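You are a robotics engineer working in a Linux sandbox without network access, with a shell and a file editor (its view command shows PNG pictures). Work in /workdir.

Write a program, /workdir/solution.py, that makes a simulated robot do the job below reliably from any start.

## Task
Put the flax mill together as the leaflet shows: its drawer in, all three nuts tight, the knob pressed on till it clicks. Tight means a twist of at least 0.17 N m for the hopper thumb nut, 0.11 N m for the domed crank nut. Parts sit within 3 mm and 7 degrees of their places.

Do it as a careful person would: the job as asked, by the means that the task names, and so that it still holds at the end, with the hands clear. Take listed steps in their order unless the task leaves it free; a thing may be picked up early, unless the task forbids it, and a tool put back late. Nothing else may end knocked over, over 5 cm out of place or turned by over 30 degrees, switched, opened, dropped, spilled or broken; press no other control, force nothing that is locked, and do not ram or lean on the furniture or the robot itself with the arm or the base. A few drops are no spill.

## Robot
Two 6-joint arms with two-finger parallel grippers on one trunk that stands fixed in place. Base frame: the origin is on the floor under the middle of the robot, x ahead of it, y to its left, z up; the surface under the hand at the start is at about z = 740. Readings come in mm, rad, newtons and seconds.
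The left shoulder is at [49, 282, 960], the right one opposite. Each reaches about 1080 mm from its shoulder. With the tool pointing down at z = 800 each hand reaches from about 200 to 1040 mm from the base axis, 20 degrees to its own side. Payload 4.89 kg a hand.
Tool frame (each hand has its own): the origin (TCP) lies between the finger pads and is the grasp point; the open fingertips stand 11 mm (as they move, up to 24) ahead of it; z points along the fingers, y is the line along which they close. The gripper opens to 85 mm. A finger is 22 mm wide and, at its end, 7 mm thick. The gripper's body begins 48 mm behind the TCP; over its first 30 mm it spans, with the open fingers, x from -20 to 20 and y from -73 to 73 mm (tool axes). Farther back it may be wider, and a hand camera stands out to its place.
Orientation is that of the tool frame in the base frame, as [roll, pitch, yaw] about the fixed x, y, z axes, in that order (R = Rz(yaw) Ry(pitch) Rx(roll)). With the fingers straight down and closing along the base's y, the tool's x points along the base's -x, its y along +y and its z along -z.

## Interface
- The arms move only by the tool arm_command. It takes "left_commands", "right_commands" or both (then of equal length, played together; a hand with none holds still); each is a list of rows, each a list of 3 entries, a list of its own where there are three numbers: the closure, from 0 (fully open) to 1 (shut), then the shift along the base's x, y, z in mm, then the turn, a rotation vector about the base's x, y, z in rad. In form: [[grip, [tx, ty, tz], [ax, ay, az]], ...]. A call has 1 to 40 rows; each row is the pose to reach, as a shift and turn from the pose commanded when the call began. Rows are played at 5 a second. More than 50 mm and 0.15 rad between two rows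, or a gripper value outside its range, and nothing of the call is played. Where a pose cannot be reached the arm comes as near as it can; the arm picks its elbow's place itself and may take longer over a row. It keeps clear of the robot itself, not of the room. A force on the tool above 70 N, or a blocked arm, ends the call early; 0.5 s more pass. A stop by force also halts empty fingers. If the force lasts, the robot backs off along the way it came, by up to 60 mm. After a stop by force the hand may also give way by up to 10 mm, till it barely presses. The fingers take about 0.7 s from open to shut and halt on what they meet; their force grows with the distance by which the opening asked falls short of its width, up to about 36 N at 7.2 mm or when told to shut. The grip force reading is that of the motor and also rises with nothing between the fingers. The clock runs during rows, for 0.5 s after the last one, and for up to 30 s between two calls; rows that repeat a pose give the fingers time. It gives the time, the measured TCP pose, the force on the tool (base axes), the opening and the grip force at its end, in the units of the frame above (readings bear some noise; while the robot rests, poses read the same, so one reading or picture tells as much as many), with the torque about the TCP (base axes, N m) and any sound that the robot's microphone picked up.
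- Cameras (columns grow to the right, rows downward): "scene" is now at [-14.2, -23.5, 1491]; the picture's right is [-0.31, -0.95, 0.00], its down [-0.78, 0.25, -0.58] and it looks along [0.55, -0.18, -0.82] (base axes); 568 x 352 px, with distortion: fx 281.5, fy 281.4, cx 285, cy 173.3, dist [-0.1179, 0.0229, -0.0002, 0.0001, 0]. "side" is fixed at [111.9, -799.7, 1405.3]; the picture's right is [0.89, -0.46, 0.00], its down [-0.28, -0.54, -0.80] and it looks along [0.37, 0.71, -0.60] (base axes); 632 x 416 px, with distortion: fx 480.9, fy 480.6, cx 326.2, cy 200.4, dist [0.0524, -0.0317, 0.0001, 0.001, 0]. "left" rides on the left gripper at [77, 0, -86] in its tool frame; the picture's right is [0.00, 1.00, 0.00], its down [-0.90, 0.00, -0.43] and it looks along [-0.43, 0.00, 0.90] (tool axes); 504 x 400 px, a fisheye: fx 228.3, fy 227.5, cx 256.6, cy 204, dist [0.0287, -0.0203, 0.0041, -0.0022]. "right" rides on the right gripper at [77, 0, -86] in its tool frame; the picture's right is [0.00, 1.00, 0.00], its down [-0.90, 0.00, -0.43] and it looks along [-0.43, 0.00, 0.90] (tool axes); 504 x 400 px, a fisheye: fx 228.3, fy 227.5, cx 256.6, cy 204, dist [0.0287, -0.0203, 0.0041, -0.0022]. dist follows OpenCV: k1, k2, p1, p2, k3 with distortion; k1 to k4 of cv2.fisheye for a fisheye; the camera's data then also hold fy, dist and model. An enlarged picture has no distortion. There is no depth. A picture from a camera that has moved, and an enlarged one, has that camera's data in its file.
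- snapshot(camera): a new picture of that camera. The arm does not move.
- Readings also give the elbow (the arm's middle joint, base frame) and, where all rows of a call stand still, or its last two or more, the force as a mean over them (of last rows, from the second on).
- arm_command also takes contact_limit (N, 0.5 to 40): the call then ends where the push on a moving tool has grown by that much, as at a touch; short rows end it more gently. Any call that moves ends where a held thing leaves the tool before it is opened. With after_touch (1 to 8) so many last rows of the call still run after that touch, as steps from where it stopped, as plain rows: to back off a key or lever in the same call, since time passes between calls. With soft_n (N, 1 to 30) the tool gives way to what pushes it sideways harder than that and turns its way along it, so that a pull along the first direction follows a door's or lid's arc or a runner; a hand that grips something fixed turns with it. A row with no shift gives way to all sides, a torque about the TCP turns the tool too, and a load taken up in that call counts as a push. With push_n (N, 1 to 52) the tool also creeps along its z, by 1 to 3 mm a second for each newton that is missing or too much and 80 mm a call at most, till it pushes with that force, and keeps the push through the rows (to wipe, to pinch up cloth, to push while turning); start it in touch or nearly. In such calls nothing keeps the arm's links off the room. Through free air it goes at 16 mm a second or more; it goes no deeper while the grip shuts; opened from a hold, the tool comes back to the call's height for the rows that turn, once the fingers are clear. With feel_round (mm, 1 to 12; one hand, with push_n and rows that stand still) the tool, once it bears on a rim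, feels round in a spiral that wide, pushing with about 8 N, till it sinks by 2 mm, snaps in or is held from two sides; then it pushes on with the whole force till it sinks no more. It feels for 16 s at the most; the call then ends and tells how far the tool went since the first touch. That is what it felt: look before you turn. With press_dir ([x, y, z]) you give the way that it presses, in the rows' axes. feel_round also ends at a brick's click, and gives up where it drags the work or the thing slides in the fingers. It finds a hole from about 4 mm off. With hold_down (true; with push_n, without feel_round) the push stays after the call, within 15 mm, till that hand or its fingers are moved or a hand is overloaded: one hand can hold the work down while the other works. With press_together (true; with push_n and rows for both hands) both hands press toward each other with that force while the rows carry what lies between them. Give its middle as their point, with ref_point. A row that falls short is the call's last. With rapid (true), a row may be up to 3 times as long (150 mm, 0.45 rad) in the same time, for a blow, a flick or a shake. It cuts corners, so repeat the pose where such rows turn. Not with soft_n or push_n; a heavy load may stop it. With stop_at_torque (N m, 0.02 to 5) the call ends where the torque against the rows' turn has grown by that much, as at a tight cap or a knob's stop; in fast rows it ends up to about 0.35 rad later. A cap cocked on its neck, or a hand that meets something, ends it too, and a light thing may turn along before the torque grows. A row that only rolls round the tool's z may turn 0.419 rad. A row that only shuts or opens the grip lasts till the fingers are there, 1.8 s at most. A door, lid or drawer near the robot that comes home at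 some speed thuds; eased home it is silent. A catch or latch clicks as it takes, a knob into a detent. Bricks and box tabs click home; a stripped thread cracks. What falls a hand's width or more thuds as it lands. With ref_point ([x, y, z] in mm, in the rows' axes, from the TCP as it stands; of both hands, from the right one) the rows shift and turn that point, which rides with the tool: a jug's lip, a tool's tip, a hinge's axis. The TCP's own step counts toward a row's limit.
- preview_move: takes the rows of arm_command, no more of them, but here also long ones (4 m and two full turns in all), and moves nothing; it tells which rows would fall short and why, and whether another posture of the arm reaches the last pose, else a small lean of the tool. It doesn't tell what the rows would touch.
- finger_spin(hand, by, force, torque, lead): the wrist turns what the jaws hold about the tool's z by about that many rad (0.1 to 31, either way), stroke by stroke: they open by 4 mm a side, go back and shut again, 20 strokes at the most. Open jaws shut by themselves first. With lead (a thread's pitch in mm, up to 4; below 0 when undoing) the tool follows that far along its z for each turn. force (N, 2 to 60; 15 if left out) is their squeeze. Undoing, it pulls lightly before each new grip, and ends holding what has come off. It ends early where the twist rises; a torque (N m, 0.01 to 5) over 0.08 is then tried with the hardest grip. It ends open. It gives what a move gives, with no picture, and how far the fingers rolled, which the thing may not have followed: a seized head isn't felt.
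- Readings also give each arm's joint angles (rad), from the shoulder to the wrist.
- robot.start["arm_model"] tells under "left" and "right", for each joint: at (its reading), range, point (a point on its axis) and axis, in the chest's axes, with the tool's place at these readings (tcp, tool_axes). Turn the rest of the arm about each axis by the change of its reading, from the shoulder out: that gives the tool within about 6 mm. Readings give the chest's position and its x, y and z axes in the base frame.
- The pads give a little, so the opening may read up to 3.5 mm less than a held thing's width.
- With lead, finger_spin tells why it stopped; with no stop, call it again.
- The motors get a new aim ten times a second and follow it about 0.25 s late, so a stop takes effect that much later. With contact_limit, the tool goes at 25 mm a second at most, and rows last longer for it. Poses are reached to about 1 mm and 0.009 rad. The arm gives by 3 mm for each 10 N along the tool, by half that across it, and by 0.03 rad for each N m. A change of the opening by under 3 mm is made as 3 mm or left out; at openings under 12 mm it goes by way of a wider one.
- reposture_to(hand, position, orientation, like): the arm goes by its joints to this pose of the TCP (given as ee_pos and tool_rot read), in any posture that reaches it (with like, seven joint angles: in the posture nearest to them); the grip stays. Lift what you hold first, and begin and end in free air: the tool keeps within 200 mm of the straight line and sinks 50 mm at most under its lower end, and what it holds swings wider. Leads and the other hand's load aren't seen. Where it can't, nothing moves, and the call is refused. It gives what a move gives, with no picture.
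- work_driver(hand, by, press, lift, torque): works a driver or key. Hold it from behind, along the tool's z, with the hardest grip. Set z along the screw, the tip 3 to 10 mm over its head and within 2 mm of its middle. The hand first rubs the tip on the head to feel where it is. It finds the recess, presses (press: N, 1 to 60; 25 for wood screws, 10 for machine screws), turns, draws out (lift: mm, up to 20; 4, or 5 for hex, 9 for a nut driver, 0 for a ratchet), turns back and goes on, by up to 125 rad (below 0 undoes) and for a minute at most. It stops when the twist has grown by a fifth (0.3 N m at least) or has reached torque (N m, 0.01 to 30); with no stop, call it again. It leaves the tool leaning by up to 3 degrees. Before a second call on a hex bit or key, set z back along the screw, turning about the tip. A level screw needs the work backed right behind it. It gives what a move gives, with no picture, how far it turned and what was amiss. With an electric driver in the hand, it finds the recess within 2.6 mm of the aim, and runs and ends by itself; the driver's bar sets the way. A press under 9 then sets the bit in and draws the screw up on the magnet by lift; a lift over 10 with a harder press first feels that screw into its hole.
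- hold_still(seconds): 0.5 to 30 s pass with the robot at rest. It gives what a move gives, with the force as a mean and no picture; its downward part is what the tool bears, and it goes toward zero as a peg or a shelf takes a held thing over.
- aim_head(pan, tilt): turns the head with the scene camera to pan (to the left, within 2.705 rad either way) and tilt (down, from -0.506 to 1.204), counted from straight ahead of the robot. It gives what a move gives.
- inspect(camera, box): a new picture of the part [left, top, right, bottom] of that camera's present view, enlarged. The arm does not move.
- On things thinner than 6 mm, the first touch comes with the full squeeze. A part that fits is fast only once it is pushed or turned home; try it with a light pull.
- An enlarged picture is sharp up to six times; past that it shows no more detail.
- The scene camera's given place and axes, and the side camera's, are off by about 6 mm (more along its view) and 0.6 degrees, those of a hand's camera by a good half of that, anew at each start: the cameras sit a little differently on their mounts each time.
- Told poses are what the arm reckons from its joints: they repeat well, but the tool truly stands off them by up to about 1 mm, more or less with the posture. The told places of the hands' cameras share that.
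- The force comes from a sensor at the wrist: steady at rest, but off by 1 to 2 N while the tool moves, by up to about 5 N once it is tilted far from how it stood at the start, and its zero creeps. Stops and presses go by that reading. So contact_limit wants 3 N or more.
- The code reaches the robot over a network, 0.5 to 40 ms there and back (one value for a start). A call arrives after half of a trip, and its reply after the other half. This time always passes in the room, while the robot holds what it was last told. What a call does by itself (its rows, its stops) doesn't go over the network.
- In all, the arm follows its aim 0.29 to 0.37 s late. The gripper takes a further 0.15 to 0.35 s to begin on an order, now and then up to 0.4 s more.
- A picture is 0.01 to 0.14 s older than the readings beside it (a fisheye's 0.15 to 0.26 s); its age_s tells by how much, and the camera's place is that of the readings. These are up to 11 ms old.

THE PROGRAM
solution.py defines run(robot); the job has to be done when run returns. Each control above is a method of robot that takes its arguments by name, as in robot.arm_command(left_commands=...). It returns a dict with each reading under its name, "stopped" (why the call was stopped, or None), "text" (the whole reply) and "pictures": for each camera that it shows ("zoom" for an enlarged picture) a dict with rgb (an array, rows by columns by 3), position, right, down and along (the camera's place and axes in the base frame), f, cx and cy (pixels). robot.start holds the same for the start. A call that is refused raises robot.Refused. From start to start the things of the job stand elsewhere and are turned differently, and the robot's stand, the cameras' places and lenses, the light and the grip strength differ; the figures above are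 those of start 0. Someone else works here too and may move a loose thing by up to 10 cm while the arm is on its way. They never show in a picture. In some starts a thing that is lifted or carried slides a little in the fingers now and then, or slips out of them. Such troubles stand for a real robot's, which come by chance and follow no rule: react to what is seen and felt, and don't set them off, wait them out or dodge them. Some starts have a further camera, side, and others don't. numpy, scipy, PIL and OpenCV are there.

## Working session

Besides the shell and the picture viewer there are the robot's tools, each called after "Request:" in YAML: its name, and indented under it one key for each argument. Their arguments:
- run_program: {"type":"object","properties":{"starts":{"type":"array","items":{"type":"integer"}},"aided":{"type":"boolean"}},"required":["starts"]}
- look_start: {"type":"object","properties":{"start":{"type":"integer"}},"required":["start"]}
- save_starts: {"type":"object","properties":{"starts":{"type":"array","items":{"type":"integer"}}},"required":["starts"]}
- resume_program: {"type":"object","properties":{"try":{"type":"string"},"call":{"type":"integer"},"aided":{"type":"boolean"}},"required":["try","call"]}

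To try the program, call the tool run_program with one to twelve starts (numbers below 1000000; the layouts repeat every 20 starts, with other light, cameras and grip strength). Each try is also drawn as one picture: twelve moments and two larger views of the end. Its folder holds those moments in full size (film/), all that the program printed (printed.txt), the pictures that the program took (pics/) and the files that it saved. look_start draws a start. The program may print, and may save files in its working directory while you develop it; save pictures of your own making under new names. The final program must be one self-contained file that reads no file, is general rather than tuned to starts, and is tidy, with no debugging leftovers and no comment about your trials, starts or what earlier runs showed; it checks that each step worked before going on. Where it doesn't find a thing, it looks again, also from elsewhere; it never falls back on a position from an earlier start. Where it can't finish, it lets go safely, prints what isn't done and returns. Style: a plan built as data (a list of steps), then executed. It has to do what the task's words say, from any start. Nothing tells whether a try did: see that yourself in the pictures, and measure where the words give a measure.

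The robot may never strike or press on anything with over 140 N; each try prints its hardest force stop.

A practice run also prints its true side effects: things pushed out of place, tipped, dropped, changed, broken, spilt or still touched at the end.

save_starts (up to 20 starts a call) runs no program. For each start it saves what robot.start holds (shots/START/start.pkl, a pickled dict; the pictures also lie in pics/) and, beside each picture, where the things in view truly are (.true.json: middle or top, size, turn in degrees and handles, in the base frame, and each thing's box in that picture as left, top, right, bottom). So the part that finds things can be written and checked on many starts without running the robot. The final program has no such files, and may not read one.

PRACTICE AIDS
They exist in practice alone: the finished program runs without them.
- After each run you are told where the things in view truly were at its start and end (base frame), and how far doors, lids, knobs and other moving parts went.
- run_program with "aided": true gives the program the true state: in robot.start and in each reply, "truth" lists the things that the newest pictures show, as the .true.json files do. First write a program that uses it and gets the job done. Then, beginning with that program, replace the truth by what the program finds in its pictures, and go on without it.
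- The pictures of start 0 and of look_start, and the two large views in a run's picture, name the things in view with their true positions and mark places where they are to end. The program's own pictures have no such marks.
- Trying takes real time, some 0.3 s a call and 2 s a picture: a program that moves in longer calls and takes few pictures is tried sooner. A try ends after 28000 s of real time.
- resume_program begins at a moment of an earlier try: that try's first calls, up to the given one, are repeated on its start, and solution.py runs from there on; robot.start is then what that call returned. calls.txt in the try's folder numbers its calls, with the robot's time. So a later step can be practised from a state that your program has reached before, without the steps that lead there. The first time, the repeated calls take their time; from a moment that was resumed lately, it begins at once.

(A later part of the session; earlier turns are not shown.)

Request:
run_program:
  starts: [1086,1071,1072,1073,1074,1075,1076,1077,1078,1079,1080]
  aided: false

```text
start 1086: the program ran to its end; ended at 933 s after 543 calls; force stops 0; side effects: none; picture: runs/061_start1086/film.png
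truly, at the start (base frame, mm): mill body middle [539.0, -86.0, 789.0], turned 11.0 degrees; burr ring middle [313.0, -123.0, 751.0], turned 76.0 degrees; burr spindle middle [397.0, -164.0, 792.0], turned -65.0 degrees; mill hopper middle [633.0, 191.0, 766.0], turned -97.0 degrees; flanged bush middle [403.0, -86.0, 751.0], turned 132.0 degrees; hopper cover middle [544.0, -340.0, 744.0], turned 157.0 degrees; spacer collar middle [407.0, -224.0, 745.0], turned -70.0 degrees; mill crank middle [689.0, -294.0, 752.0], turned -64.0 degrees; meal drawer middle [380.0, 320.0, 761.0], turned 105.0 degrees; hopper thumb nut middle [282.0, -194.0, 747.0], turned -24.0 degrees; hopper thumb nut middle [488.0, -438.0, 747.0], turned -144.0 degrees; domed crank nut middle [431.0, -305.0, 749.0], turned -124.0 degrees; crank knob middle [343.0, -56.0, 756.0], turned -155.0 degrees; leaflet middle [812.0, 5.0, 873.0], turned -88.0 degrees
truly, at the end (base frame, mm): mill body middle [537.0, -89.0, 789.0], turned 8.0 degrees; burr ring middle [538.0, -89.0, 819.0], turned 7.0 degrees; burr spindle middle [539.0, -89.0, 861.0], turned -173.0 degrees; mill hopper middle [539.0, -90.0, 846.0], turned -172.0 degrees; flanged bush middle [539.0, -90.0, 872.0], turned 118.0 degrees; hopper cover middle [539.0, -90.0, 876.0], turned -180.0 degrees; spacer collar middle [540.0, -89.0, 888.0], turned -87.0 degrees; mill crank middle [577.0, -85.0, 902.0], turned 7.0 degrees; meal drawer middle [540.0, -109.0, 773.0], turned 8.0 degrees; hopper thumb nut middle [472.0, -98.0, 833.0], turned -45.0 degrees; hopper thumb nut middle [603.0, -80.0, 833.0], turned -112.0 degrees; domed crank nut middle [541.0, -90.0, 911.0], turned -178.0 degrees; crank knob middle [613.0, -80.0, 912.0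], turned -162.0 degrees
Done: find the parts.
Done: start the drawer in its slot.
Done: push the drawer home.
Done: seat the burr ring.
Done: stand the spindle in the ring.
Trying to put the hopper on: the hopper is not where it was.
Done: put the hopper on.
Done: start the first thumb nut.
Done: tighten the first thumb nut.
Done: start the second thumb nut.
Done: tighten the second thumb nut.
Done: put the flanged bush in.
Done: put the cover on.
Done: put the spacer collar on.
Done: put the crank on.
Done: start the domed nut.
Done: tighten the domed nut.
Done: set the knob on its pin.
Done: swing the crank to where the leaflet shows it.
Done: press the knob till it clicks.
Done: level the crank.
Done: take the hands away.

start 1071: the program ran to its end; ended at 1256 s after 763 calls; force stops 0; side effects: none; picture: runs/061_start1071/film.png
truly, at the start (base frame, mm): mill body middle [589.0, 89.0, 789.0], turned 76.0 degrees; burr ring middle [506.0, -81.0, 751.0], turned -93.0 degrees; burr spindle middle [695.0, 12.0, 792.0], turned 123.0 degrees; mill hopper middle [703.0, 349.0, 766.0], turned -137.0 degrees; flanged bush middle [705.0, -84.0, 751.0], turned 92.0 degrees; hopper cover middle [481.0, -188.0, 744.0], turned -154.0 degrees; spacer collar middle [646.0, 214.0, 745.0], turned 19.0 degrees; mill crank middle [741.0, -307.0, 752.0], turned -68.0 degrees; meal drawer middle [464.0, 267.0, 761.0], turned 15.0 degrees; hopper thumb nut middle [442.0, -85.0, 747.0], turned -153.0 degrees; hopper thumb nut middle [447.0, 74.0, 747.0], turned 22.0 degrees; domed crank nut middle [584.0, -231.0, 749.0], turned 174.0 degrees; crank knob middle [415.0, -318.0, 756.0], turned 116.0 degrees
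truly, at the end (base frame, mm): mill body middle [588.0, 89.0, 789.0], turned 76.0 degrees; burr ring middle [588.0, 89.0, 819.0], turned -104.0 degrees; burr spindle middle [588.0, 90.0, 860.0], turned 74.0 degrees; mill hopper middle [588.0, 89.0, 846.0], turned -104.0 degrees; flanged bush middle [588.0, 90.0, 872.0], turned 108.0 degrees; hopper cover middle [588.0, 89.0, 876.0], turned -138.0 degrees; spacer collar middle [588.0, 91.0, 888.0], turned -8.0 degrees; mill crank middle [598.0, 126.0, 903.0], turned 74.0 degrees; meal drawer middle [607.0, 84.0, 773.0], turned 76.0 degrees; hopper thumb nut middle [603.0, 153.0, 833.0], turned -153.0 degrees; hopper thumb nut middle [572.0, 25.0, 833.0], turned 52.0 degrees; domed crank nut middle [588.0, 91.0, 911.0], turned -77.0 degrees; crank knob middle [608.0, 161.0, 913.0], turned 163.0 degrees
Done: find the parts.
Done: start the drawer in its slot.
Done: push the drawer home.
Trying to seat the burr ring: the ring has left the fingers.
Trying to seat the burr ring: the ring is not where it was.
Done: seat the burr ring.
Done: stand the spindle in the ring.
Done: put the hopper on.
Trying to start the first thumb nut: the thumb nut has left the fingers.
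Done: start the first thumb nut.
Done: tighten the first thumb nut.
Done: start the second thumb nut.
Done: tighten the second thumb nut.
Done: put the flanged bush in.
Done: put the cover on.
Done: put the spacer collar on.
Done: put the crank on.
Done: start the domed nut.
Done: tighten the domed nut.
Done: set the knob on its pin.
Done: swing the crank to where the leaflet shows it.
Done: press the knob till it clicks.
Done: level the crank.
Done: take the hands away.

start 1072: the program ran to its end; ended at 899 s after 552 calls; force stops 0; side effects: none; picture: runs/061_start1072/film.png
truly, at the start (base frame, mm): mill body middle [474.0, 55.0, 789.0], turned -161.0 degrees; burr ring middle [365.0, 201.0, 751.0], turned 148.0 degrees; burr spindle middle [336.0, 17.0, 792.0], turned 132.0 degrees; mill hopper middle [552.0, 264.0, 766.0], turned -94.0 degrees; flanged bush middle [632.0, -54.0, 751.0], turned 4.0 degrees; hopper cover middle [608.0, -241.0, 744.0], turned 99.0 degrees; spacer collar middle [422.0, -75.0, 745.0], turned 82.0 degrees; mill crank middle [565.0, -110.0, 752.0], turned -24.0 degrees; meal drawer middle [405.0, 342.0, 761.0], turned 62.0 degrees; hopper thumb nut middle [518.0, -213.0, 747.0], turned -110.0 degrees; hopper thumb nut middle [342.0, 104.0, 747.0], turned 134.0 degrees; domed crank nut middle [318.0, -45.0, 749.0], turned -173.0 degrees; crank knob middle [424.0, -256.0, 756.0], turned -102.0 degrees; leaflet middle [804.0, 33.0, 873.0], turned -92.0 degrees
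truly, at the end (base frame, mm): mill body middle [473.0, 55.0, 789.0], turned -160.0 degrees; burr ring middle [474.0, 55.0, 819.0], turned -161.0 degrees; burr spindle middle [472.0, 55.0, 861.0], turned 109.0 degrees; mill hopper middle [472.0, 55.0, 846.0], turned -159.0 degrees; flanged bush middle [472.0, 55.0, 872.0], turned 24.0 degrees; hopper cover middle [472.0, 55.0, 876.0], turned 104.0 degrees; spacer collar middle [471.0, 54.0, 888.0], turned 103.0 degrees; mill crank middle [436.0, 41.0, 902.0], turned -160.0 degrees; meal drawer middle [466.0, 73.0, 773.0], turned -160.0 degrees; hopper thumb nut middle [411.0, 33.0, 833.0], turned -96.0 degrees; hopper thumb nut middle [535.0, 77.0, 833.0], turned -128.0 degrees; domed crank nut middle [470.0, 54.0, 912.0], turned -133.0 degrees; crank knob middle [401.0, 29.0, 910.0], turned -65.0 degrees
Done: find the parts.
Done: start the drawer in its slot.
Done: push the drawer home.
Done: seat the burr ring.
Done: stand the spindle in the ring.
Done: put the hopper on.
Done: start the first thumb nut.
Done: tighten the first thumb nut.
Done: start the second thumb nut.
Done: tighten the second thumb nut.
Done: put the flanged bush in.
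Done: put the cover on.
Done: put the spacer collar on.
Done: put the crank on.
Done: start the domed nut.
Done: tighten the domed nut.
Done: set the knob on its pin.
Done: swing the crank to where the leaflet shows it.
Done: press the knob till it clicks.
Done: level the crank.
Done: take the hands away.

start 1073: the program ran to its end; ended at 973 s after 567 calls; force stops 0; side effects: none; picture: runs/061_start1073/film.png
truly, at the start (base frame, mm): mill body middle [566.0, 18.0, 789.0], turned -169.0 degrees; burr ring middle [420.0, 149.0, 751.0], turned 86.0 degrees; burr spindle middle [447.0, 260.0, 792.0], turned -66.0 degrees; mill hopper middle [551.0, 273.0, 766.0], turned -106.0 degrees; flanged bush middle [337.0, 153.0, 751.0], turned -91.0 degrees; hopper cover middle [406.0, -49.0, 744.0], turned -15.0 degrees; spacer collar middle [508.0, 157.0, 745.0], turned -153.0 degrees; mill crank middle [690.0, -156.0, 752.0], turned 83.0 degrees; meal drawer middle [591.0, 499.0, 761.0], turned 125.0 degrees; hopper thumb nut middle [400.0, -263.0, 747.0], turned -95.0 degrees; hopper thumb nut middle [585.0, 137.0, 747.0], turned 22.0 degrees; domed crank nut middle [445.0, -191.0, 749.0], turned -53.0 degrees; crank knob middle [520.0, -213.0, 756.0], turned 92.0 degrees; leaflet middle [809.0, 157.0, 873.0], turned -96.0 degrees
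truly, at the end (base frame, mm): mill body middle [566.0, 19.0, 789.0], turned -168.0 degrees; burr ring middle [566.0, 18.0, 819.0], turned 12.0 degrees; burr spindle middle [566.0, 19.0, 860.0], turned -79.0 degrees; mill hopper middle [567.0, 19.0, 846.0], turned -168.0 degrees; flanged bush middle [566.0, 19.0, 871.0], turned -97.0 degrees; hopper cover middle [567.0, 19.0, 876.0], turned -3.0 degrees; spacer collar middle [566.0, 19.0, 888.0], turned -112.0 degrees; mill crank middle [530.0, 12.0, 903.0], turned -169.0 degrees; meal drawer middle [562.0, 39.0, 773.0], turned -168.0 degrees; hopper thumb nut middle [501.0, 6.0, 833.0], turned -94.0 degrees; hopper thumb nut middle [630.0, 33.0, 833.0], turned -66.0 degrees; domed crank nut middle [566.0, 19.0, 911.0], turned 178.0 degrees; crank knob middle [494.0, 5.0, 914.0], turned 120.0 degrees; orange ring cup middle [390.0, -770.0, 754.0], turned -90.0 degrees; pink ring cup middle [495.0, -770.0, 754.0], turned -90.0 degrees
Done: find the parts.
Done: start the drawer in its slot.
Done: push the drawer home.
Done: seat the burr ring.
Done: stand the spindle in the ring.
Done: put the hopper on.
Done: start the first thumb nut.
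Done: tighten the first thumb nut.
Done: start the second thumb nut.
Done: tighten the second thumb nut.
Done: put the flanged bush in.
Done: put the cover on.
Done: put the spacer collar on.
Done: put the crank on.
Done: start the domed nut.
Done: tighten the domed nut.
Done: set the knob on its pin.
Done: swing the crank to where the leaflet shows it.
Done: press the knob till it clicks.
Done: level the crank.
Done: take the hands away.

start 1074: the program ran to its end; ended at 901 s after 546 calls; force stops 0; side effects: none; picture: runs/061_start1074/film.png
truly, at the start (base frame, mm): mill body middle [420.0, 66.0, 789.0], turned 9.0 degrees; burr ring middle [349.0, 183.0, 751.0], turned 70.0 degrees; burr spindle middle [652.0, 65.0, 792.0], turned 1.0 degrees; mill hopper middle [541.0, 310.0, 766.0], turned 64.0 degrees; flanged bush middle [570.0, -114.0, 751.0], turned 61.0 degrees; hopper cover middle [480.0, -151.0, 744.0], turned 98.0 degrees; spacer collar middle [552.0, 103.0, 745.0], turned -45.0 degrees; mill crank middle [355.0, -82.0, 752.0], turned -54.0 degrees; meal drawer middle [393.0, 310.0, 761.0], turned -12.0 degrees; hopper thumb nut middle [623.0, -65.0, 747.0], turned 91.0 degrees; hopper thumb nut middle [444.0, -215.0, 747.0], turned 62.0 degrees; domed crank nut middle [578.0, -8.0, 749.0], turned 144.0 degrees; crank knob middle [646.0, -118.0, 756.0], turned -142.0 degrees; leaflet middle [801.0, 64.0, 873.0], turned -89.0 degrees
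truly, at the end (base frame, mm): mill body middle [420.0, 66.0, 789.0], turned 9.0 degrees; burr ring middle [419.0, 66.0, 819.0], turned 8.0 degrees; burr spindle middle [420.0, 66.0, 860.0], turned 99.0 degrees; mill hopper middle [419.0, 66.0, 846.0], turned 9.0 degrees; flanged bush middle [419.0, 66.0, 871.0], turned 90.0 degrees; hopper cover middle [419.0, 66.0, 876.0], turned 122.0 degrees; spacer collar middle [420.0, 66.0, 888.0], turned -31.0 degrees; mill crank middle [456.0, 72.0, 903.0], turned 9.0 degrees; meal drawer middle [423.0, 47.0, 773.0], turned 9.0 degrees; hopper thumb nut middle [354.0, 56.0, 833.0], turned 75.0 degrees; hopper thumb nut middle [485.0, 76.0, 833.0], turned 77.0 degrees; domed crank nut middle [420.0, 66.0, 911.0], turned 6.0 degrees; crank knob middle [492.0, 77.0, 914.0], turned -122.0 degrees
Done: find the parts.
Done: start the drawer in its slot.
Done: push the drawer home.
Done: seat the burr ring.
Done: stand the spindle in the ring.
Done: put the hopper on.
Done: start the first thumb nut.
Done: tighten the first thumb nut.
Done: start the second thumb nut.
Done: tighten the second thumb nut.
Done: put the flanged bush in.
Done: put the cover on.
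Done: put the spacer collar on.
Done: put the crank on.
Done: start the domed nut.
Done: tighten the domed nut.
Trying to set the knob on its pin: the knob is not where it was.
Done: set the knob on its pin.
Done: swing the crank to where the leaflet shows it.
Done: press the knob till it clicks.
Done: level the crank.
Done: take the hands away.

start 1075: the program ran to its end; ended at 918 s after 565 calls; force stops 0; side effects: none; picture: runs/061_start1075/film.png
truly, at the start (base frame, mm): mill body middle [532.0, -62.0, 789.0], turned -34.0 degrees; burr ring middle [448.0, 84.0, 751.0], turned -175.0 degrees; burr spindle middle [445.0, -181.0, 792.0], turned -87.0 degrees; mill hopper middle [678.0, 261.0, 766.0], turned -121.0 degrees; flanged bush middle [385.0, -33.0, 751.0], turned 7.0 degrees; hopper cover middle [640.0, -214.0, 744.0], turned 89.0 degrees; spacer collar middle [587.0, 91.0, 745.0], turned 74.0 degrees; mill crank middle [419.0, -381.0, 752.0], turned 35.0 degrees; meal drawer middle [421.0, 242.0, 761.0], turned 62.0 degrees; hopper thumb nut middle [555.0, -403.0, 747.0], turned -41.0 degrees; hopper thumb nut middle [580.0, -191.0, 747.0], turned 159.0 degrees; domed crank nut middle [448.0, -272.0, 749.0], turned 95.0 degrees; crank knob middle [514.0, -286.0, 756.0], turned 85.0 degrees; leaflet middle [824.0, -167.0, 873.0], turned -92.0 degrees
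truly, at the end (base frame, mm): mill body middle [532.0, -62.0, 789.0], turned -33.0 degrees; burr ring middle [532.0, -63.0, 819.0], turned 147.0 degrees; burr spindle middle [533.0, -62.0, 860.0], turned 56.0 degrees; mill hopper middle [532.0, -62.0, 846.0], turned 147.0 degrees; flanged bush middle [532.0, -62.0, 871.0], turned -23.0 degrees; hopper cover middle [532.0, -62.0, 876.0], turned 101.0 degrees; spacer collar middle [533.0, -62.0, 888.0], turned 37.0 degrees; mill crank middle [564.0, -82.0, 903.0], turned -34.0 degrees; meal drawer middle [521.0, -79.0, 773.0], turned -33.0 degrees; hopper thumb nut middle [588.0, -99.0, 833.0], turned -58.0 degrees; hopper thumb nut middle [477.0, -26.0, 833.0], turned 67.0 degrees; domed crank nut middle [533.0, -62.0, 911.0], turned 89.0 degrees; crank knob middle [594.0, -102.0, 913.0], turned 111.0 degrees
Done: find the parts.
Done: start the drawer in its slot.
Done: push the drawer home.
Done: seat the burr ring.
Done: stand the spindle in the ring.
Done: put the hopper on.
Done: start the first thumb nut.
Done: tighten the first thumb nut.
Trying to start the second thumb nut: the thumb nut is not where it was.
Done: start the second thumb nut.
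Done: tighten the second thumb nut.
Done: put the flanged bush in.
Done: put the cover on.
Done: put the spacer collar on.
Done: put the crank on.
Done: start the domed nut.
Done: tighten the domed nut.
Done: set the knob on its pin.
Done: swing the crank to where the leaflet shows it.
Done: press the knob till it clicks.
Done: level the crank.
Done: take the hands away.

start 1076: the program ran to its end; ended at 1108 s after 676 calls; force stops 0; side effects: none; picture: runs/061_start1076/film.png
truly, at the start (base frame, mm): mill body middle [532.0, -128.0, 789.0], turned -74.0 degrees; burr ring middle [433.0, 194.0, 751.0], turned 148.0 degrees; burr spindle middle [561.0, 32.0, 792.0], turned -166.0 degrees; mill hopper middle [415.0, 350.0, 766.0], turned -170.0 degrees; flanged bush middle [644.0, -308.0, 751.0], turned 12.0 degrees; hopper cover middle [475.0, 49.0, 744.0], turned 96.0 degrees; spacer collar middle [572.0, 103.0, 745.0], turned -78.0 degrees; mill crank middle [674.0, -40.0, 752.0], turned -77.0 degrees; meal drawer middle [600.0, 272.0, 761.0], turned -161.0 degrees; hopper thumb nut middle [377.0, -97.0, 747.0], turned 100.0 degrees; hopper thumb nut middle [412.0, -318.0, 747.0], turned -67.0 degrees; domed crank nut middle [486.0, -333.0, 749.0], turned 177.0 degrees; crank knob middle [436.0, 125.0, 756.0], turned 172.0 degrees; leaflet middle [823.0, -53.0, 873.0], turned -86.0 degrees
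truly, at the end (base frame, mm): mill body middle [531.0, -128.0, 789.0], turned -74.0 degrees; burr ring middle [531.0, -128.0, 819.0], turned 107.0 degrees; burr spindle middle [531.0, -129.0, 861.0], turned 16.0 degrees; mill hopper middle [531.0, -129.0, 846.0], turned 106.0 degrees; flanged bush middle [531.0, -130.0, 872.0], turned 80.0 degrees; hopper cover middle [531.0, -129.0, 876.0], turned 81.0 degrees; spacer collar middle [532.0, -131.0, 888.0], turned -74.0 degrees; mill crank middle [542.0, -166.0, 902.0], turned -74.0 degrees; meal drawer middle [511.0, -133.0, 773.0], turned -74.0 degrees; hopper thumb nut middle [512.0, -65.0, 833.0], turned -14.0 degrees; hopper thumb nut middle [549.0, -192.0, 833.0], turned -138.0 degrees; domed crank nut middle [532.0, -131.0, 911.0], turned -160.0 degrees; crank knob middle [552.0, -202.0, 912.0], turned 156.0 degrees
Done: find the parts.
Done: start the drawer in its slot.
Done: push the drawer home.
Done: seat the burr ring.
Done: stand the spindle in the ring.
Done: put the hopper on.
Done: start the first thumb nut.
Done: tighten the first thumb nut.
Done: start the second thumb nut.
Done: tighten the second thumb nut.
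Trying to put the flanged bush in: the bush has left the fingers.
Trying to put the flanged bush in: the bush has left the fingers.
Done: put the flanged bush in.
Done: put the cover on.
Done: put the spacer collar on.
Done: put the crank on.
Done: start the domed nut.
Done: tighten the domed nut.
Done: set the knob on its pin.
Done: swing the crank to where the leaflet shows it.
Done: press the knob till it clicks.
Done: level the crank.
Done: take the hands away.

start 1077: the program ran to its end; ended at 950 s after 556 calls; force stops 0; side effects: none; picture: runs/061_start1077/film.png
truly, at the start (base frame, mm): mill body middle [578.0, -45.0, 789.0], turned 93.0 degrees; burr ring middle [717.0, 79.0, 751.0], turned -97.0 degrees; burr spindle middle [509.0, 71.0, 792.0], turned 104.0 degrees; mill hopper middle [643.0, 208.0, 766.0], turned -103.0 degrees; flanged bush middle [594.0, -358.0, 751.0], turned -138.0 degrees; hopper cover middle [568.0, -213.0, 744.0], turned -110.0 degrees; spacer collar middle [391.0, -26.0, 745.0], turned -120.0 degrees; mill crank middle [440.0, -2.0, 752.0], turned 95.0 degrees; meal drawer middle [401.0, 277.0, 761.0], turned 8.0 degrees; hopper thumb nut middle [555.0, 119.0, 747.0], turned -15.0 degrees; hopper thumb nut middle [403.0, -186.0, 747.0], turned -119.0 degrees; domed crank nut middle [401.0, -271.0, 749.0], turned 16.0 degrees; crank knob middle [474.0, -201.0, 756.0], turned 87.0 degrees; leaflet middle [866.0, 54.0, 873.0], turned -91.0 degrees
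truly, at the end (base frame, mm): mill body middle [575.0, -46.0, 789.0], turned 93.0 degrees; burr ring middle [575.0, -45.0, 819.0], turned -87.0 degrees; burr spindle middle [575.0, -45.0, 860.0], turned 2.0 degrees; mill hopper middle [576.0, -46.0, 846.0], turned -87.0 degrees; flanged bush middle [575.0, -46.0, 872.0], turned -101.0 degrees; hopper cover middle [575.0, -46.0, 876.0], turned -92.0 degrees; spacer collar middle [575.0, -44.0, 888.0], turned -129.0 degrees; mill crank middle [574.0, -8.0, 903.0], turned 92.0 degrees; meal drawer middle [595.0, -45.0, 773.0], turned 93.0 degrees; hopper thumb nut middle [578.0, -112.0, 833.0], turned -142.0 degrees; hopper thumb nut middle [571.0, 20.0, 833.0], turned -37.0 degrees; domed crank nut middle [576.0, -44.0, 911.0], turned 135.0 degrees; crank knob middle [572.0, 29.0, 913.0], turned 106.0 degrees
Done: find the parts.
Done: start the drawer in its slot.
Done: push the drawer home.
Trying to seat the burr ring: the ring is not where it was.
Done: seat the burr ring.
Done: stand the spindle in the ring.
Done: put the hopper on.
Done: start the first thumb nut.
Done: tighten the first thumb nut.
Done: start the second thumb nut.
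Done: tighten the second thumb nut.
Done: put the flanged bush in.
Done: put the cover on.
Done: put the spacer collar on.
Done: put the crank on.
Done: start the domed nut.
Done: tighten the domed nut.
Done: set the knob on its pin.
Done: swing the crank to where the leaflet shows it.
Done: press the knob till it clicks.
Done: level the crank.
Done: take the hands away.

start 1078: the program ran to its end; ended at 948 s after 524 calls; force stops 0; side effects: none; picture: runs/061_start1078/film.png
truly, at the start (base frame, mm): mill body middle [569.0, -17.0, 789.0], turned -45.0 degrees; burr ring middle [371.0, 73.0, 751.0], turned -45.0 degrees; burr spindle middle [485.0, 158.0, 792.0], turned 87.0 degrees; mill hopper middle [598.0, 287.0, 766.0], turned -129.0 degrees; flanged bush middle [521.0, -196.0, 751.0], turned -103.0 degrees; hopper cover middle [510.0, -374.0, 744.0], turned -25.0 degrees; spacer collar middle [389.0, -329.0, 745.0], turned 120.0 degrees; mill crank middle [535.0, -271.0, 752.0], turned -173.0 degrees; meal drawer middle [373.0, -79.0, 761.0], turned -122.0 degrees; hopper thumb nut middle [650.0, -389.0, 747.0], turned -76.0 degrees; hopper thumb nut middle [433.0, -390.0, 747.0], turned -50.0 degrees; domed crank nut middle [382.0, -193.0, 749.0], turned -95.0 degrees; crank knob middle [455.0, -274.0, 756.0], turned -111.0 degrees; leaflet middle [799.0, -128.0, 873.0], turned -96.0 degrees
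truly, at the end (base frame, mm): mill body middle [568.0, -18.0, 789.0], turned -45.0 degrees; burr ring middle [569.0, -18.0, 819.0], turned -46.0 degrees; burr spindle middle [569.0, -18.0, 860.0], turned -134.0 degrees; mill hopper middle [569.0, -18.0, 846.0], turned 135.0 degrees; flanged bush middle [569.0, -18.0, 872.0], turned -98.0 degrees; hopper cover middle [569.0, -18.0, 876.0], turned 19.0 degrees; spacer collar middle [570.0, -18.0, 888.0], turned 142.0 degrees; mill crank middle [597.0, -44.0, 903.0], turned -45.0 degrees; meal drawer middle [555.0, -32.0, 773.0], turned -45.0 degrees; hopper thumb nut middle [522.0, 29.0, 833.0], turned -120.0 degrees; hopper thumb nut middle [615.0, -65.0, 833.0], turned -36.0 degrees; domed crank nut middle [571.0, -18.0, 911.0], turned -114.0 degrees; crank knob middle [623.0, -70.0, 912.0], turned -80.0 degrees
Done: find the parts.
Trying to start the drawer in its slot: the drawer is not where it was.
Done: start the drawer in its slot.
Done: push the drawer home.
Done: seat the burr ring.
Done: stand the spindle in the ring.
Done: put the hopper on.
Done: start the first thumb nut.
Done: tighten the first thumb nut.
Done: start the second thumb nut.
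Done: tighten the second thumb nut.
Done: put the flanged bush in.
Done: put the cover on.
Done: put the spacer collar on.
Done: put the crank on.
Done: start the domed nut.
Done: tighten the domed nut.
Done: set the knob on its pin.
Done: swing the crank to where the leaflet shows it.
Done: press the knob till it clicks.
Done: level the crank.
Done: take the hands away.

start 1079: the program ran to its end; ended at 1000 s after 569 calls; force stops 0; side effects: none; picture: runs/061_start1079/film.png
truly, at the start (base frame, mm): mill body middle [365.0, 181.0, 789.0], turned 172.0 degrees; burr ring middle [606.0, 64.0, 751.0], turned -58.0 degrees; burr spindle middle [440.0, 32.0, 792.0], turned -147.0 degrees; mill hopper middle [520.0, 323.0, 766.0], turned -89.0 degrees; flanged bush middle [461.0, -109.0, 751.0], turned -79.0 degrees; hopper cover middle [365.0, -217.0, 744.0], turned -125.0 degrees; spacer collar middle [593.0, -128.0, 745.0], turned 59.0 degrees; mill crank middle [333.0, 17.0, 752.0], turned 103.0 degrees; meal drawer middle [389.0, 323.0, 761.0], turned 109.0 degrees; hopper thumb nut middle [418.0, -127.0, 747.0], turned -19.0 degrees; hopper thumb nut middle [593.0, -236.0, 747.0], turned -122.0 degrees; domed crank nut middle [488.0, -37.0, 749.0], turned -146.0 degrees; crank knob middle [519.0, 47.0, 756.0], turned -99.0 degrees; leaflet middle [808.0, 11.0, 873.0], turned -89.0 degrees
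truly, at the end (base frame, mm): mill body middle [364.0, 184.0, 789.0], turned 172.0 degrees; burr ring middle [364.0, 183.0, 819.0], turned -6.0 degrees; burr spindle middle [363.0, 184.0, 861.0], turned 174.0 degrees; mill hopper middle [364.0, 184.0, 846.0], turned 172.0 degrees; flanged bush middle [363.0, 184.0, 871.0], turned -39.0 degrees; hopper cover middle [364.0, 184.0, 876.0], turned -88.0 degrees; spacer collar middle [363.0, 184.0, 888.0], turned 111.0 degrees; mill crank middle [326.0, 187.0, 903.0], turned 174.0 degrees; meal drawer middle [367.0, 203.0, 773.0], turned 173.0 degrees; hopper thumb nut middle [429.0, 175.0, 833.0], turned -8.0 degrees; hopper thumb nut middle [298.0, 192.0, 833.0], turned -81.0 degrees; domed crank nut middle [362.0, 184.0, 911.0], turned -150.0 degrees; crank knob middle [290.0, 191.0, 912.0], turned -105.0 degrees
Done: find the parts.
Done: start the drawer in its slot.
Done: push the drawer home.
Trying to seat the burr ring: the ring is not where it was.
Done: seat the burr ring.
Done: stand the spindle in the ring.
Done: put the hopper on.
Done: start the first thumb nut.
Done: tighten the first thumb nut.
Done: start the second thumb nut.
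Done: tighten the second thumb nut.
Done: put the flanged bush in.
Done: put the cover on.
Done: put the spacer collar on.
Done: put the crank on.
Done: start the domed nut.
Done: tighten the domed nut.
Done: set the knob on its pin.
Done: swing the crank to where the leaflet shows it.
Done: press the knob till it clicks.
Done: level the crank.
Done: take the hands away.

start 1080: the program ran to its end; ended at 924 s after 540 calls; force stops 0; side effects: none; picture: runs/061_start1080/film.png
truly, at the start (base frame, mm): mill body middle [581.0, -113.0, 789.0], turned 111.0 degrees; burr ring middle [439.0, -99.0, 751.0], turned 149.0 degrees; burr spindle middle [714.0, 132.0, 792.0], turned 139.0 degrees; mill hopper middle [624.0, 77.0, 766.0], turned -89.0 degrees; flanged bush middle [409.0, -244.0, 751.0], turned -62.0 degrees; hopper cover middle [449.0, -457.0, 744.0], turned -62.0 degrees; spacer collar middle [401.0, 0.0, 745.0], turned 43.0 degrees; mill crank middle [639.0, -257.0, 752.0], turned -149.0 degrees; meal drawer middle [482.0, 165.0, 761.0], turned -62.0 degrees; hopper thumb nut middle [518.0, 19.0, 747.0], turned -58.0 degrees; hopper thumb nut middle [551.0, -262.0, 747.0], turned -152.0 degrees; domed crank nut middle [489.0, -349.0, 749.0], turned -130.0 degrees; crank knob middle [677.0, -381.0, 756.0], turned 52.0 degrees; leaflet middle [864.0, -155.0, 873.0], turned -90.0 degrees
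truly, at the end (base frame, mm): mill body middle [580.0, -113.0, 789.0], turned 111.0 degrees; burr ring middle [581.0, -113.0, 819.0], turned 111.0 degrees; burr spindle middle [579.0, -112.0, 860.0], turned 111.0 degrees; mill hopper middle [580.0, -113.0, 846.0], turned -69.0 degrees; flanged bush middle [579.0, -112.0, 871.0], turned -59.0 degrees; hopper cover middle [580.0, -112.0, 876.0], turned -24.0 degrees; spacer collar middle [579.0, -112.0, 888.0], turned 10.0 degrees; mill crank middle [565.0, -77.0, 903.0], turned 111.0 degrees; meal drawer middle [598.0, -106.0, 773.0], turned 111.0 degrees; hopper thumb nut middle [604.0, -174.0, 833.0], turned -154.0 degrees; hopper thumb nut middle [556.0, -51.0, 833.0], turned -153.0 degrees; domed crank nut middle [579.0, -111.0, 911.0], turned 35.0 degrees; crank knob middle [552.0, -43.0, 913.0], turned 92.0 degrees
Done: find the parts.
Done: start the drawer in its slot.
Done: push the drawer home.
Done: seat the burr ring.
Done: stand the spindle in the ring.
Done: put the hopper on.
Trying to start the first thumb nut: the thumb nut is not where it was.
Done: start the first thumb nut.
Done: tighten the first thumb nut.
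Done: start the second thumb nut.
Done: tighten the second thumb nut.
Done: put the flanged bush in.
Done: put the cover on.
Done: put the spacer collar on.
Done: put the crank on.
Done: start the domed nut.
Done: tighten the domed nut.
Done: set the knob on its pin.
Done: swing the crank to where the leaflet shows it.
Done: press the knob till it clicks.
Done: level the crank.
Done: take the hands away.
```

View /workdir/runs/061_start1076/film.png

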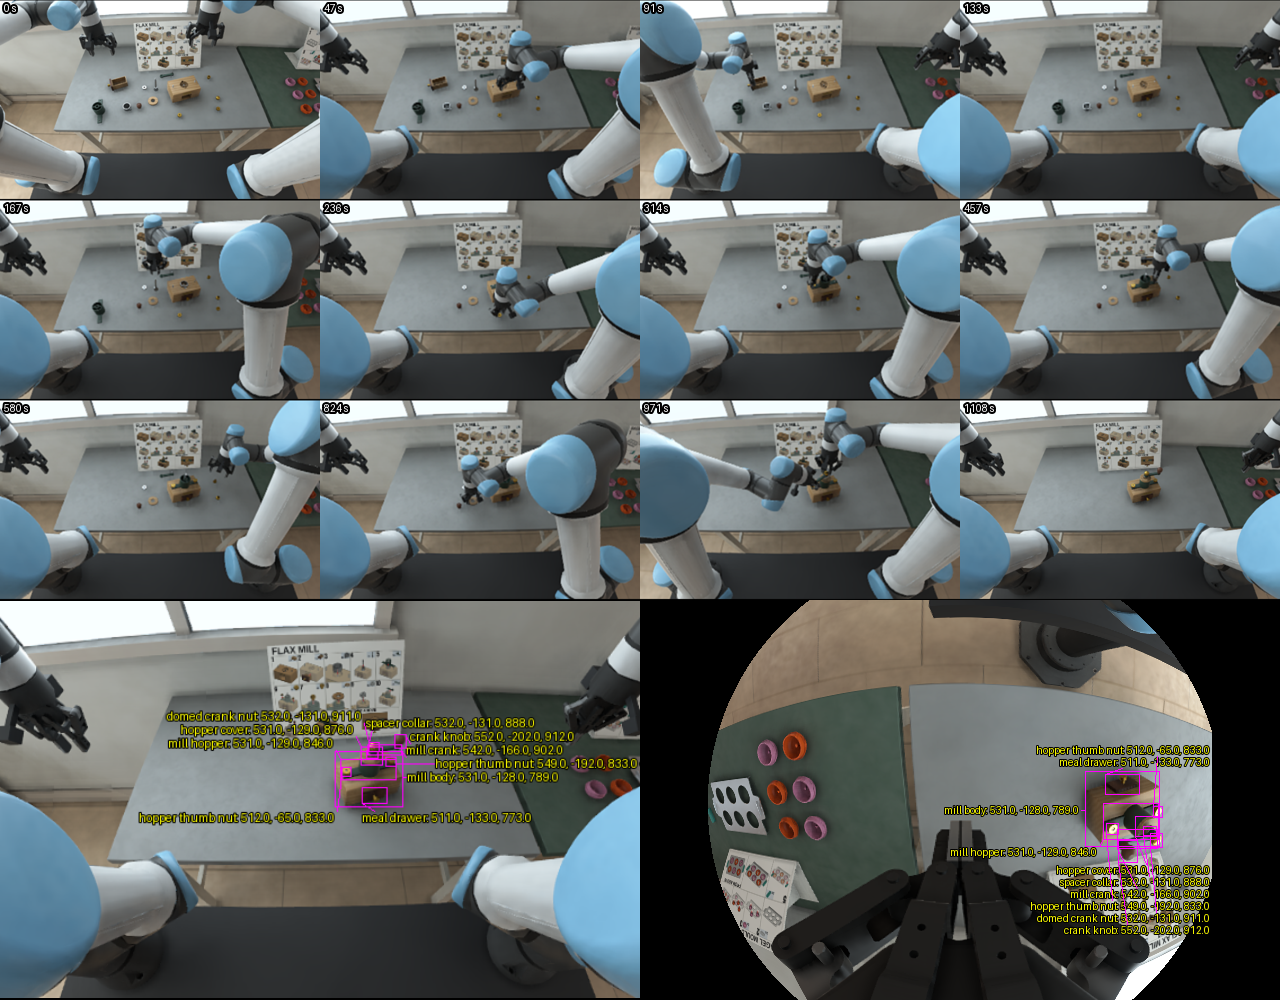

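View /workdir/runs/061_start1071/film.png

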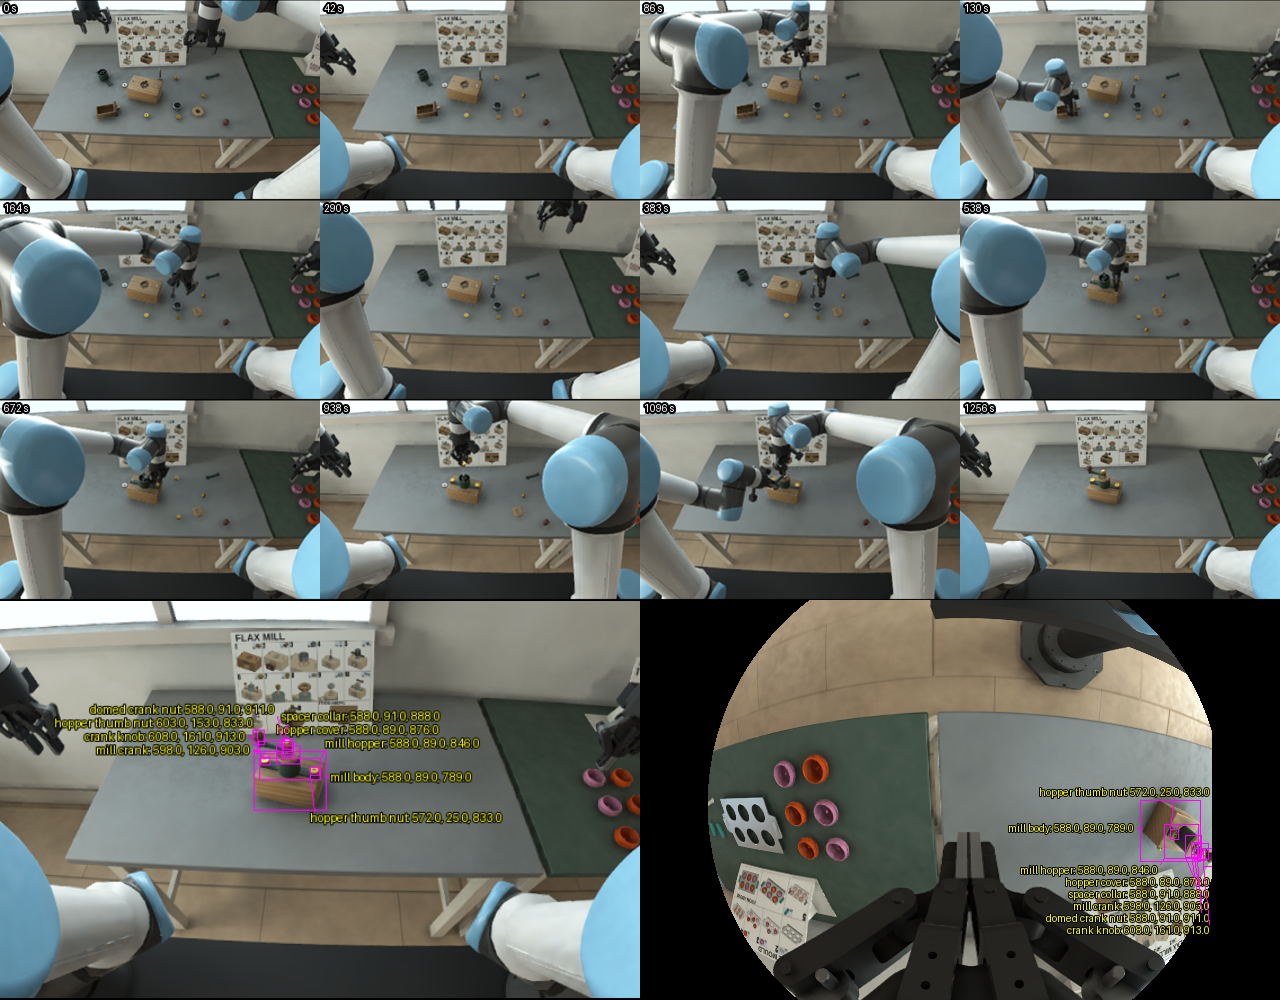

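```bash
cd /workdir; md5sum solution.py runs/061_start1080/solution.py; sed -n 160,198p runs/060_start1086/calls.txt | tr '\n' ';'; echo; grep -nE "open\(['\"]|imwrite|\.save\(|truth|pickle|TODO" solution.py | head; awk '{ if (length($0)>120) n++ } END {print n+0, "long lines", NR, "lines"}' solution.py
```

```text
3c73d860bb0c4d8cd39fd520d542310b  solution.py
3c73d860bb0c4d8cd39fd520d542310b  runs/061_start1080/solution.py
160 191.9 s inspect;161 191.9 s inspect;162 191.9 s inspect;163 191.9 s inspect;164 192.0 s inspect;165 192.0 s inspect;166 222.0 s preview_move;167 224.7 s arm_command;168 224.8 s preview_move;169 227.2 s arm_command;170 227.2 s inspect;171 227.5 s preview_move;172 231.6 s arm_command;173 231.6 s inspect;174 231.8 s preview_move;175 233.1 s arm_command;176 233.1 s inspect;177 233.2 s preview_move;178 237.3 s arm_command;179 237.3 s inspect;180 240.6 s preview_move;181 242.4 s arm_command;182 242.4 s inspect;183 242.5 s preview_move;184 247.4 s arm_command;185 247.4 s inspect;186 256.8 s preview_move;187 259.6 s arm_command;188 259.7 s preview_move;189 261.4 s arm_command;190 261.4 s preview_move;191 265.6 s arm_command;192 265.6 s preview_move;193 268.8 s arm_command;194 270.0 s arm_command;195 270.8 s arm_command;196 271.2 s preview_move;197 271.3 s preview_move;198 278.3 s arm_command;
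0 long lines 2206 lines
```

Request:
resume_program:
  try: "060_start1086"
  call: 187
  aided: false

```text
start 1086: the program crashed; ended at 260 s after 0 calls; force stops 0; side effects: none; picture: runs/062_start1086/film.png
truly, at the start (base frame, mm): mill body middle [539.0, -86.0, 789.0], turned 11.0 degrees; burr ring middle [313.0, -123.0, 751.0], turned 76.0 degrees; burr spindle middle [397.0, -164.0, 792.0], turned -65.0 degrees; mill hopper middle [633.0, 191.0, 766.0], turned -97.0 degrees; flanged bush middle [403.0, -86.0, 751.0], turned 132.0 degrees; hopper cover middle [544.0, -340.0, 744.0], turned 157.0 degrees; spacer collar middle [407.0, -224.0, 745.0], turned -70.0 degrees; mill crank middle [689.0, -294.0, 752.0], turned -64.0 degrees; meal drawer middle [380.0, 320.0, 761.0], turned 105.0 degrees; hopper thumb nut middle [282.0, -194.0, 747.0], turned -24.0 degrees; hopper thumb nut middle [488.0, -438.0, 747.0], turned -144.0 degrees; domed crank nut middle [431.0, -305.0, 749.0], turned -124.0 degrees; crank knob middle [343.0, -56.0, 756.0], turned -155.0 degrees; leaflet middle [812.0, 5.0, 873.0], turned -88.0 degrees
truly, at the end (base frame, mm): mill body middle [539.0, -86.0, 789.0], turned 11.0 degrees; burr ring middle [539.0, -86.0, 819.0], turned 9.0 degrees; burr spindle middle [368.0, -101.0, 764.0], turned -64.0 degrees; mill hopper middle [633.0, 191.0, 766.0], turned -97.0 degrees; flanged bush middle [403.0, -86.0, 751.0], turned 132.0 degrees; hopper cover middle [544.0, -340.0, 744.0], turned 157.0 degrees; spacer collar middle [407.0, -224.0, 745.0], turned -70.0 degrees; mill crank middle [689.0, -294.0, 752.0], turned -64.0 degrees; meal drawer middle [542.0, -106.0, 773.0], turned 11.0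 degrees; hopper thumb nut middle [282.0, -194.0, 747.0], turned -24.0 degrees; hopper thumb nut middle [488.0, -438.0, 747.0], turned -144.0 degrees; domed crank nut middle [431.0, -305.0, 749.0], turned -124.0 degrees; crank knob middle [341.0, -52.0, 756.0], turned -154.0 degrees
Traceback (most recent call last):
  File "solution.py", line 2192, in run
    job = Job(robot)
  File "solution.py", line 1617, in __init__
    super().__init__(robot)
    ~~~~~~~~~~~~~~~~^^^^^^^
  File "solution.py", line 1061, in __init__
    self.hands = [Hand(robot, 'left'), Hand(robot, 'right')]
                  ~~~~^^^^^^^^^^^^^^^
  File "solution.py", line 849, in __init__
    self.lens = robot.start['pictures'][side]
                ~~~~~~~~~~~~~~~~~~~~~~~^^^^^^
KeyError: 'left'
```

```bash
cd /workdir; cat dev/build.py; ls dev | tr '\n' ' '; echo; sed -n 2178,2206p solution.py; sed -n 843,858p solution.py; sed -n 1057,1075p solution.py; sed -n 1613,1660p solution.py; head -c 2500 runs/05[89]_*/solution.py >/dev/null; ls -d runs/05[6-9]_* | tail -4; tail -45 $(ls -d runs/059_* | head -1)/solution.py
```

```text
"""build.py [final] [stop=K] [resume=RUN:K]"""
import sys,glob,pickle,zlib,base64
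src=''.join(open(f).read() for f in sorted(glob.glob('/workdir/src/[a-z]_*.py')))
opt=dict(a.split('=') if '=' in a else (a,1) for a in sys.argv[1:])
if 'final' not in opt:
    tail=open('/workdir/dev/tail.py').read()
    if 'stop' in opt: tail=tail.replace('STOP_AFTER = None','STOP_AFTER = '+opt['stop'])
    if 'resume' in opt:
        run,k=opt['resume'].split(':')
        d=pickle.loads(zlib.decompress(open(f'/workdir/runs/{run}/rec.pkl','rb').read()))
        s=dict(d['states'][int(k)],start=d['start'])
        tail=tail.replace('RESUME = None','RESUME = %r'%base64.b64encode(zlib.compress(pickle.dumps(s))).decode())
        print('resume',run,'call',s['call'])
    if 'extra' in opt: tail+=open('/workdir/dev/'+opt['extra']).read()
    src+=tail
compile(src,'solution.py','exec')
open('/workdir/solution.py','w').write(src)
b1.pkl b1.py b2.py base.py build.py build_mock.py cam3R.pkl cases.pkl e.py e1.py e10.py e11.py e12.py e13.py e14.py e15.py e2.py e3.py e4.py e5.py e6.py e7.py e8.py e81.py e82.py e83.py e84.py e9.py ed.py ed1.py ed2.py ed3.py ed4.py ed5.py ed6.py ed7.py ed8.py ed9.py ex.py fin.py g1.py g10.py g11.py g12.py g2.py g3.py g4.py g5.py g6.py g7.py g8.out g8.pkl g8.py g8_old.pkl g9.py h1.py h2.py hull.py k1.py k2.py l1.py l2.py l3.py layouts.py lg.py m1.py m2.py m3.py m4.py m5.py m6.pkl m6.py m7.py m8.pkl m8.py m9.py m_1032.png m_1061.png m_a.png m_b.png m_lay.png md.py meas.py mem.py mk.py mock.py mock_run.py mont.py off.py om1.py p1.py p2.py p3.py p4.py pm.py prog.py r1.py rec.py rp.py rp1.pkl rp1.py rp2.py rp3.py rp4.py rp5.py rp6.py rp7.py rp8.py s1.py s2.py s3.py s4.py s5.py s6.py s7.py shapes.py sheet.py sl.py solution_final_1d75.py solution_final_33a7.py solution_final_a8a7.py solution_final_afc2.py solution_final_df5f.py solution_final_v13.py stands.pkl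 sum.py t1.py t2.py t3.py t4.py t5.py tail.py tidy.py v1.py v2.py v3.py v4.py v5.py x_drop.py x_fast.py x_full.py x_hold.py x_lean.py x_lev.py x_mill.py x_one.py x_prev.py x_pull.py x_show.py x_slide.py zones.txt 
    Step('put the spacer collar on', Job.put_on, ('collar',)),
    Step('put the crank on', Job.put_on, ('crank',)),
    Step('start the domed nut', Job.put_on, ('domed nut',)),
    Step('tighten the domed nut', Job.tighten_on_crank, ('domed nut', 0.11)),
    Step('set the knob on its pin', Job.put_on, ('knob',)),
    Step('swing the crank to where the leaflet shows it', Job.swing_crank),
    Step('press the knob till it clicks', Job.press_knob),
    Step('level the crank', Job.level_crank),
    Step('take the hands away', Job.finish),
]
ATTEMPTS = 9


def run(robot):
    job = Job(robot)
    for k, step in enumerate(PLAN):
        for attempt in range(ATTEMPTS):
            try:
                if attempt:
                    job.start_afresh(attempt)
                step.action(job, *step.details)
                print(f'Done: {step.what}.')
                break
            except (Trouble, robot.Refused) as trouble:
                print(f'Trying to {step.what}: {trouble}.')
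        else:
            job.withdraw()
            print('Not done: ' + '; '.join(s.what for s in PLAN[k:]) + '.')
            return
    GIVE = 0.1  # mm for each newton, where the hand yields to a push from the side

    def __init__(self, robot, side):
        self.robot, self.side, self.sign = robot, side, 1 if side == 'left' else -1
        self.base = np.array(robot.start['arm_model'][side]['point'][0][:2], float)
        self.shoulder = np.r_[self.base, robot.start['chest position'][2]]
        self.lens = robot.start['pictures'][side]
        self.camera = Camera()
        self.load, self.hold, self.load_width, self.closure = None, None, 0.0, 0.0
        self.pictured, self.pictured_score, self.heard = None, 0.0, ''
        self.read(robot.start)
        self.aim, self.tare = self.tool, self.force

    def read(self, reply):
        def reading(name):
            return np.array(reply[f'{self.side}_{name}'], float)
    TILES = [(u, v, u + 140, v + 140) for u in (126, 246) for v in (0, 120)]
    INNER, OUTER = [(520, 240), (660, 150)], [(720, 430), (420, 430)]

    def __init__(self, robot):
        self.hands = [Hand(robot, 'left'), Hand(robot, 'right')]
        self.things = {kind: Thing(kind) for kind in SHAPES}
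        self.things['second thumb nut'] = Thing('thumb nut')
        self.leaflet, self.body = self.things['leaflet'], self.things['body']
        self.body.fitted = True
        self.survey, self.missed, self.refusal = None, [], robot.Refused

    def bodies(self, *but):
        """The (shape, pose) pairs of the things that stand in a known place."""
        but = [*but, *(hand.load for hand in self.hands)]
        return [(t.shape, t.frame) for t in self.things.values() if t.frame is not None and t not in but]

    def obstacles(self, *but):
        """What a hand that comes straight down has to stay out of: the bodies, and the room under the crank."""
        crank = self.things['crank']

class Job(Bench):

    def __init__(self, robot):
        super().__init__(robot)
        self.drawer, self.crank, self.knob = (self.things[name] for name in ('drawer', 'crank', 'knob'))
        self.turner = None

    def get_bearings(self):
        """Finds the body, calibrates both cameras on it, tells its front from its back, finds the rest."""
        self.body.frame = None
        views = self.overlook(self.INNER)
        if not self.find_mill(views):
            raise Trouble('the body is not to be seen')
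        front, back = sum(self.set_up_camera(hand) for hand in self.hands)
        if abs(front - back) < 0.1:
            raise Trouble('the slot is not to be seen')
        self.body.frame = self.body.frame @ turn(z=pi * (back > front))
        self.look_round(views)

    def taker(self, thing, *places):
        return self.turner if self.turner and thing.kind == 'domed nut' else self.hand_for(*places)

    def fetch(self, thing, merit):
        """Picks a thing up with a hand that also reaches its goals; gives that hand."""
        for _ in range(8):
            if thing.frame is None:
                raise Trouble(f'the {thing.kind} is not to be seen')
            hand = self.taker(thing, thing.middle, *thing.goals)
            if thing.fallen or not hand.covers(thing.middle, *thing.goals):
                self.move_aside(thing)
            elif self.pick(self.use(hand), thing, lambda hold: merit(hand, hold)):
                return hand
        raise Trouble(f'the {thing.kind} could not be picked up')

    def nearest_hand(self, thing):
        return self.use(min(self.hands, key=lambda hand: apart(hand.tool, thing.frame)))

    def take_hold(self, thing):
        """Has a hand hold the body or a part that is on it; gives that hand."""
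        for hand in self.hands:
            if hand.load is thing:
                return hand
        hand = self.use(self.taker(thing, thing.middle, *thing.goals))
        grasp = self.grasp_for(hand, thing)
        if not grasp:
            raise Trouble(f'there is no room for the fingers at the {thing.kind}')
        tool, opening = grasp
runs/057_start1070
runs/058_start1061
runs/058_start1067
runs/059_start1061

    def w(self, r):
        init(self, r)
        _JOB.append(self)
        if resume:
            _restore(self, resume['state'])
    Job.__init__ = w

    def wrapped(k, step):
        def act(job, *a):
            if k not in states:
                states[k] = {'call': rec.n, 'state': _state(job, True), 'step': k}
            if STOP_AFTER is not None and k > STOP_AFTER:
                raise _Stop()
            _log('STEP', k, step.what)
            last[0] = k
            return step.action(job, *a)
        return Step(**dict(vars(step), action=act))
    first = resume['step'] if resume else 0
    PLAN = [wrapped(k, s) if k >= first else Step(**dict(vars(s), action=lambda *a: None)) for k, s in enumerate(PLAN)]
    try:
        _run(rec)
    except _Stop:
        pass
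    except Exception:
        _log(traceback.format_exc())
        _print(traceback.format_exc()[-700:])
    finally:
        _print('last step', last[0], 'calls', rec.n, 'clock', rec.clock, 'MB', resource.getrusage(resource.RUSAGE_SELF).ru_maxrss // 1024)
        open('rec.pkl', 'wb').write(zlib.compress(pickle.dumps({'calls': _CALLS, 'states': states, 'start': start})))


def patch(job):
    for hand in job.hands:
        hand.aim, hand.closure = hand.tool, closure_for(hand.opening)
    job.drawer.frame, job.drawer.fitted = job.body.frame @ HOME, True
    ring = job.things['ring']
    ring.frame, ring.fitted = job.body.frame @ shift(z=68), True
    job.things['domed nut'].frame = shift(420, -160, 740)
    job.things['spindle'].lose()
    job.start_afresh(1)


PLAN = PLAN[:1] + [Step('patch', patch)] + PLAN[4:5]
ATTEMPTS = 3
```

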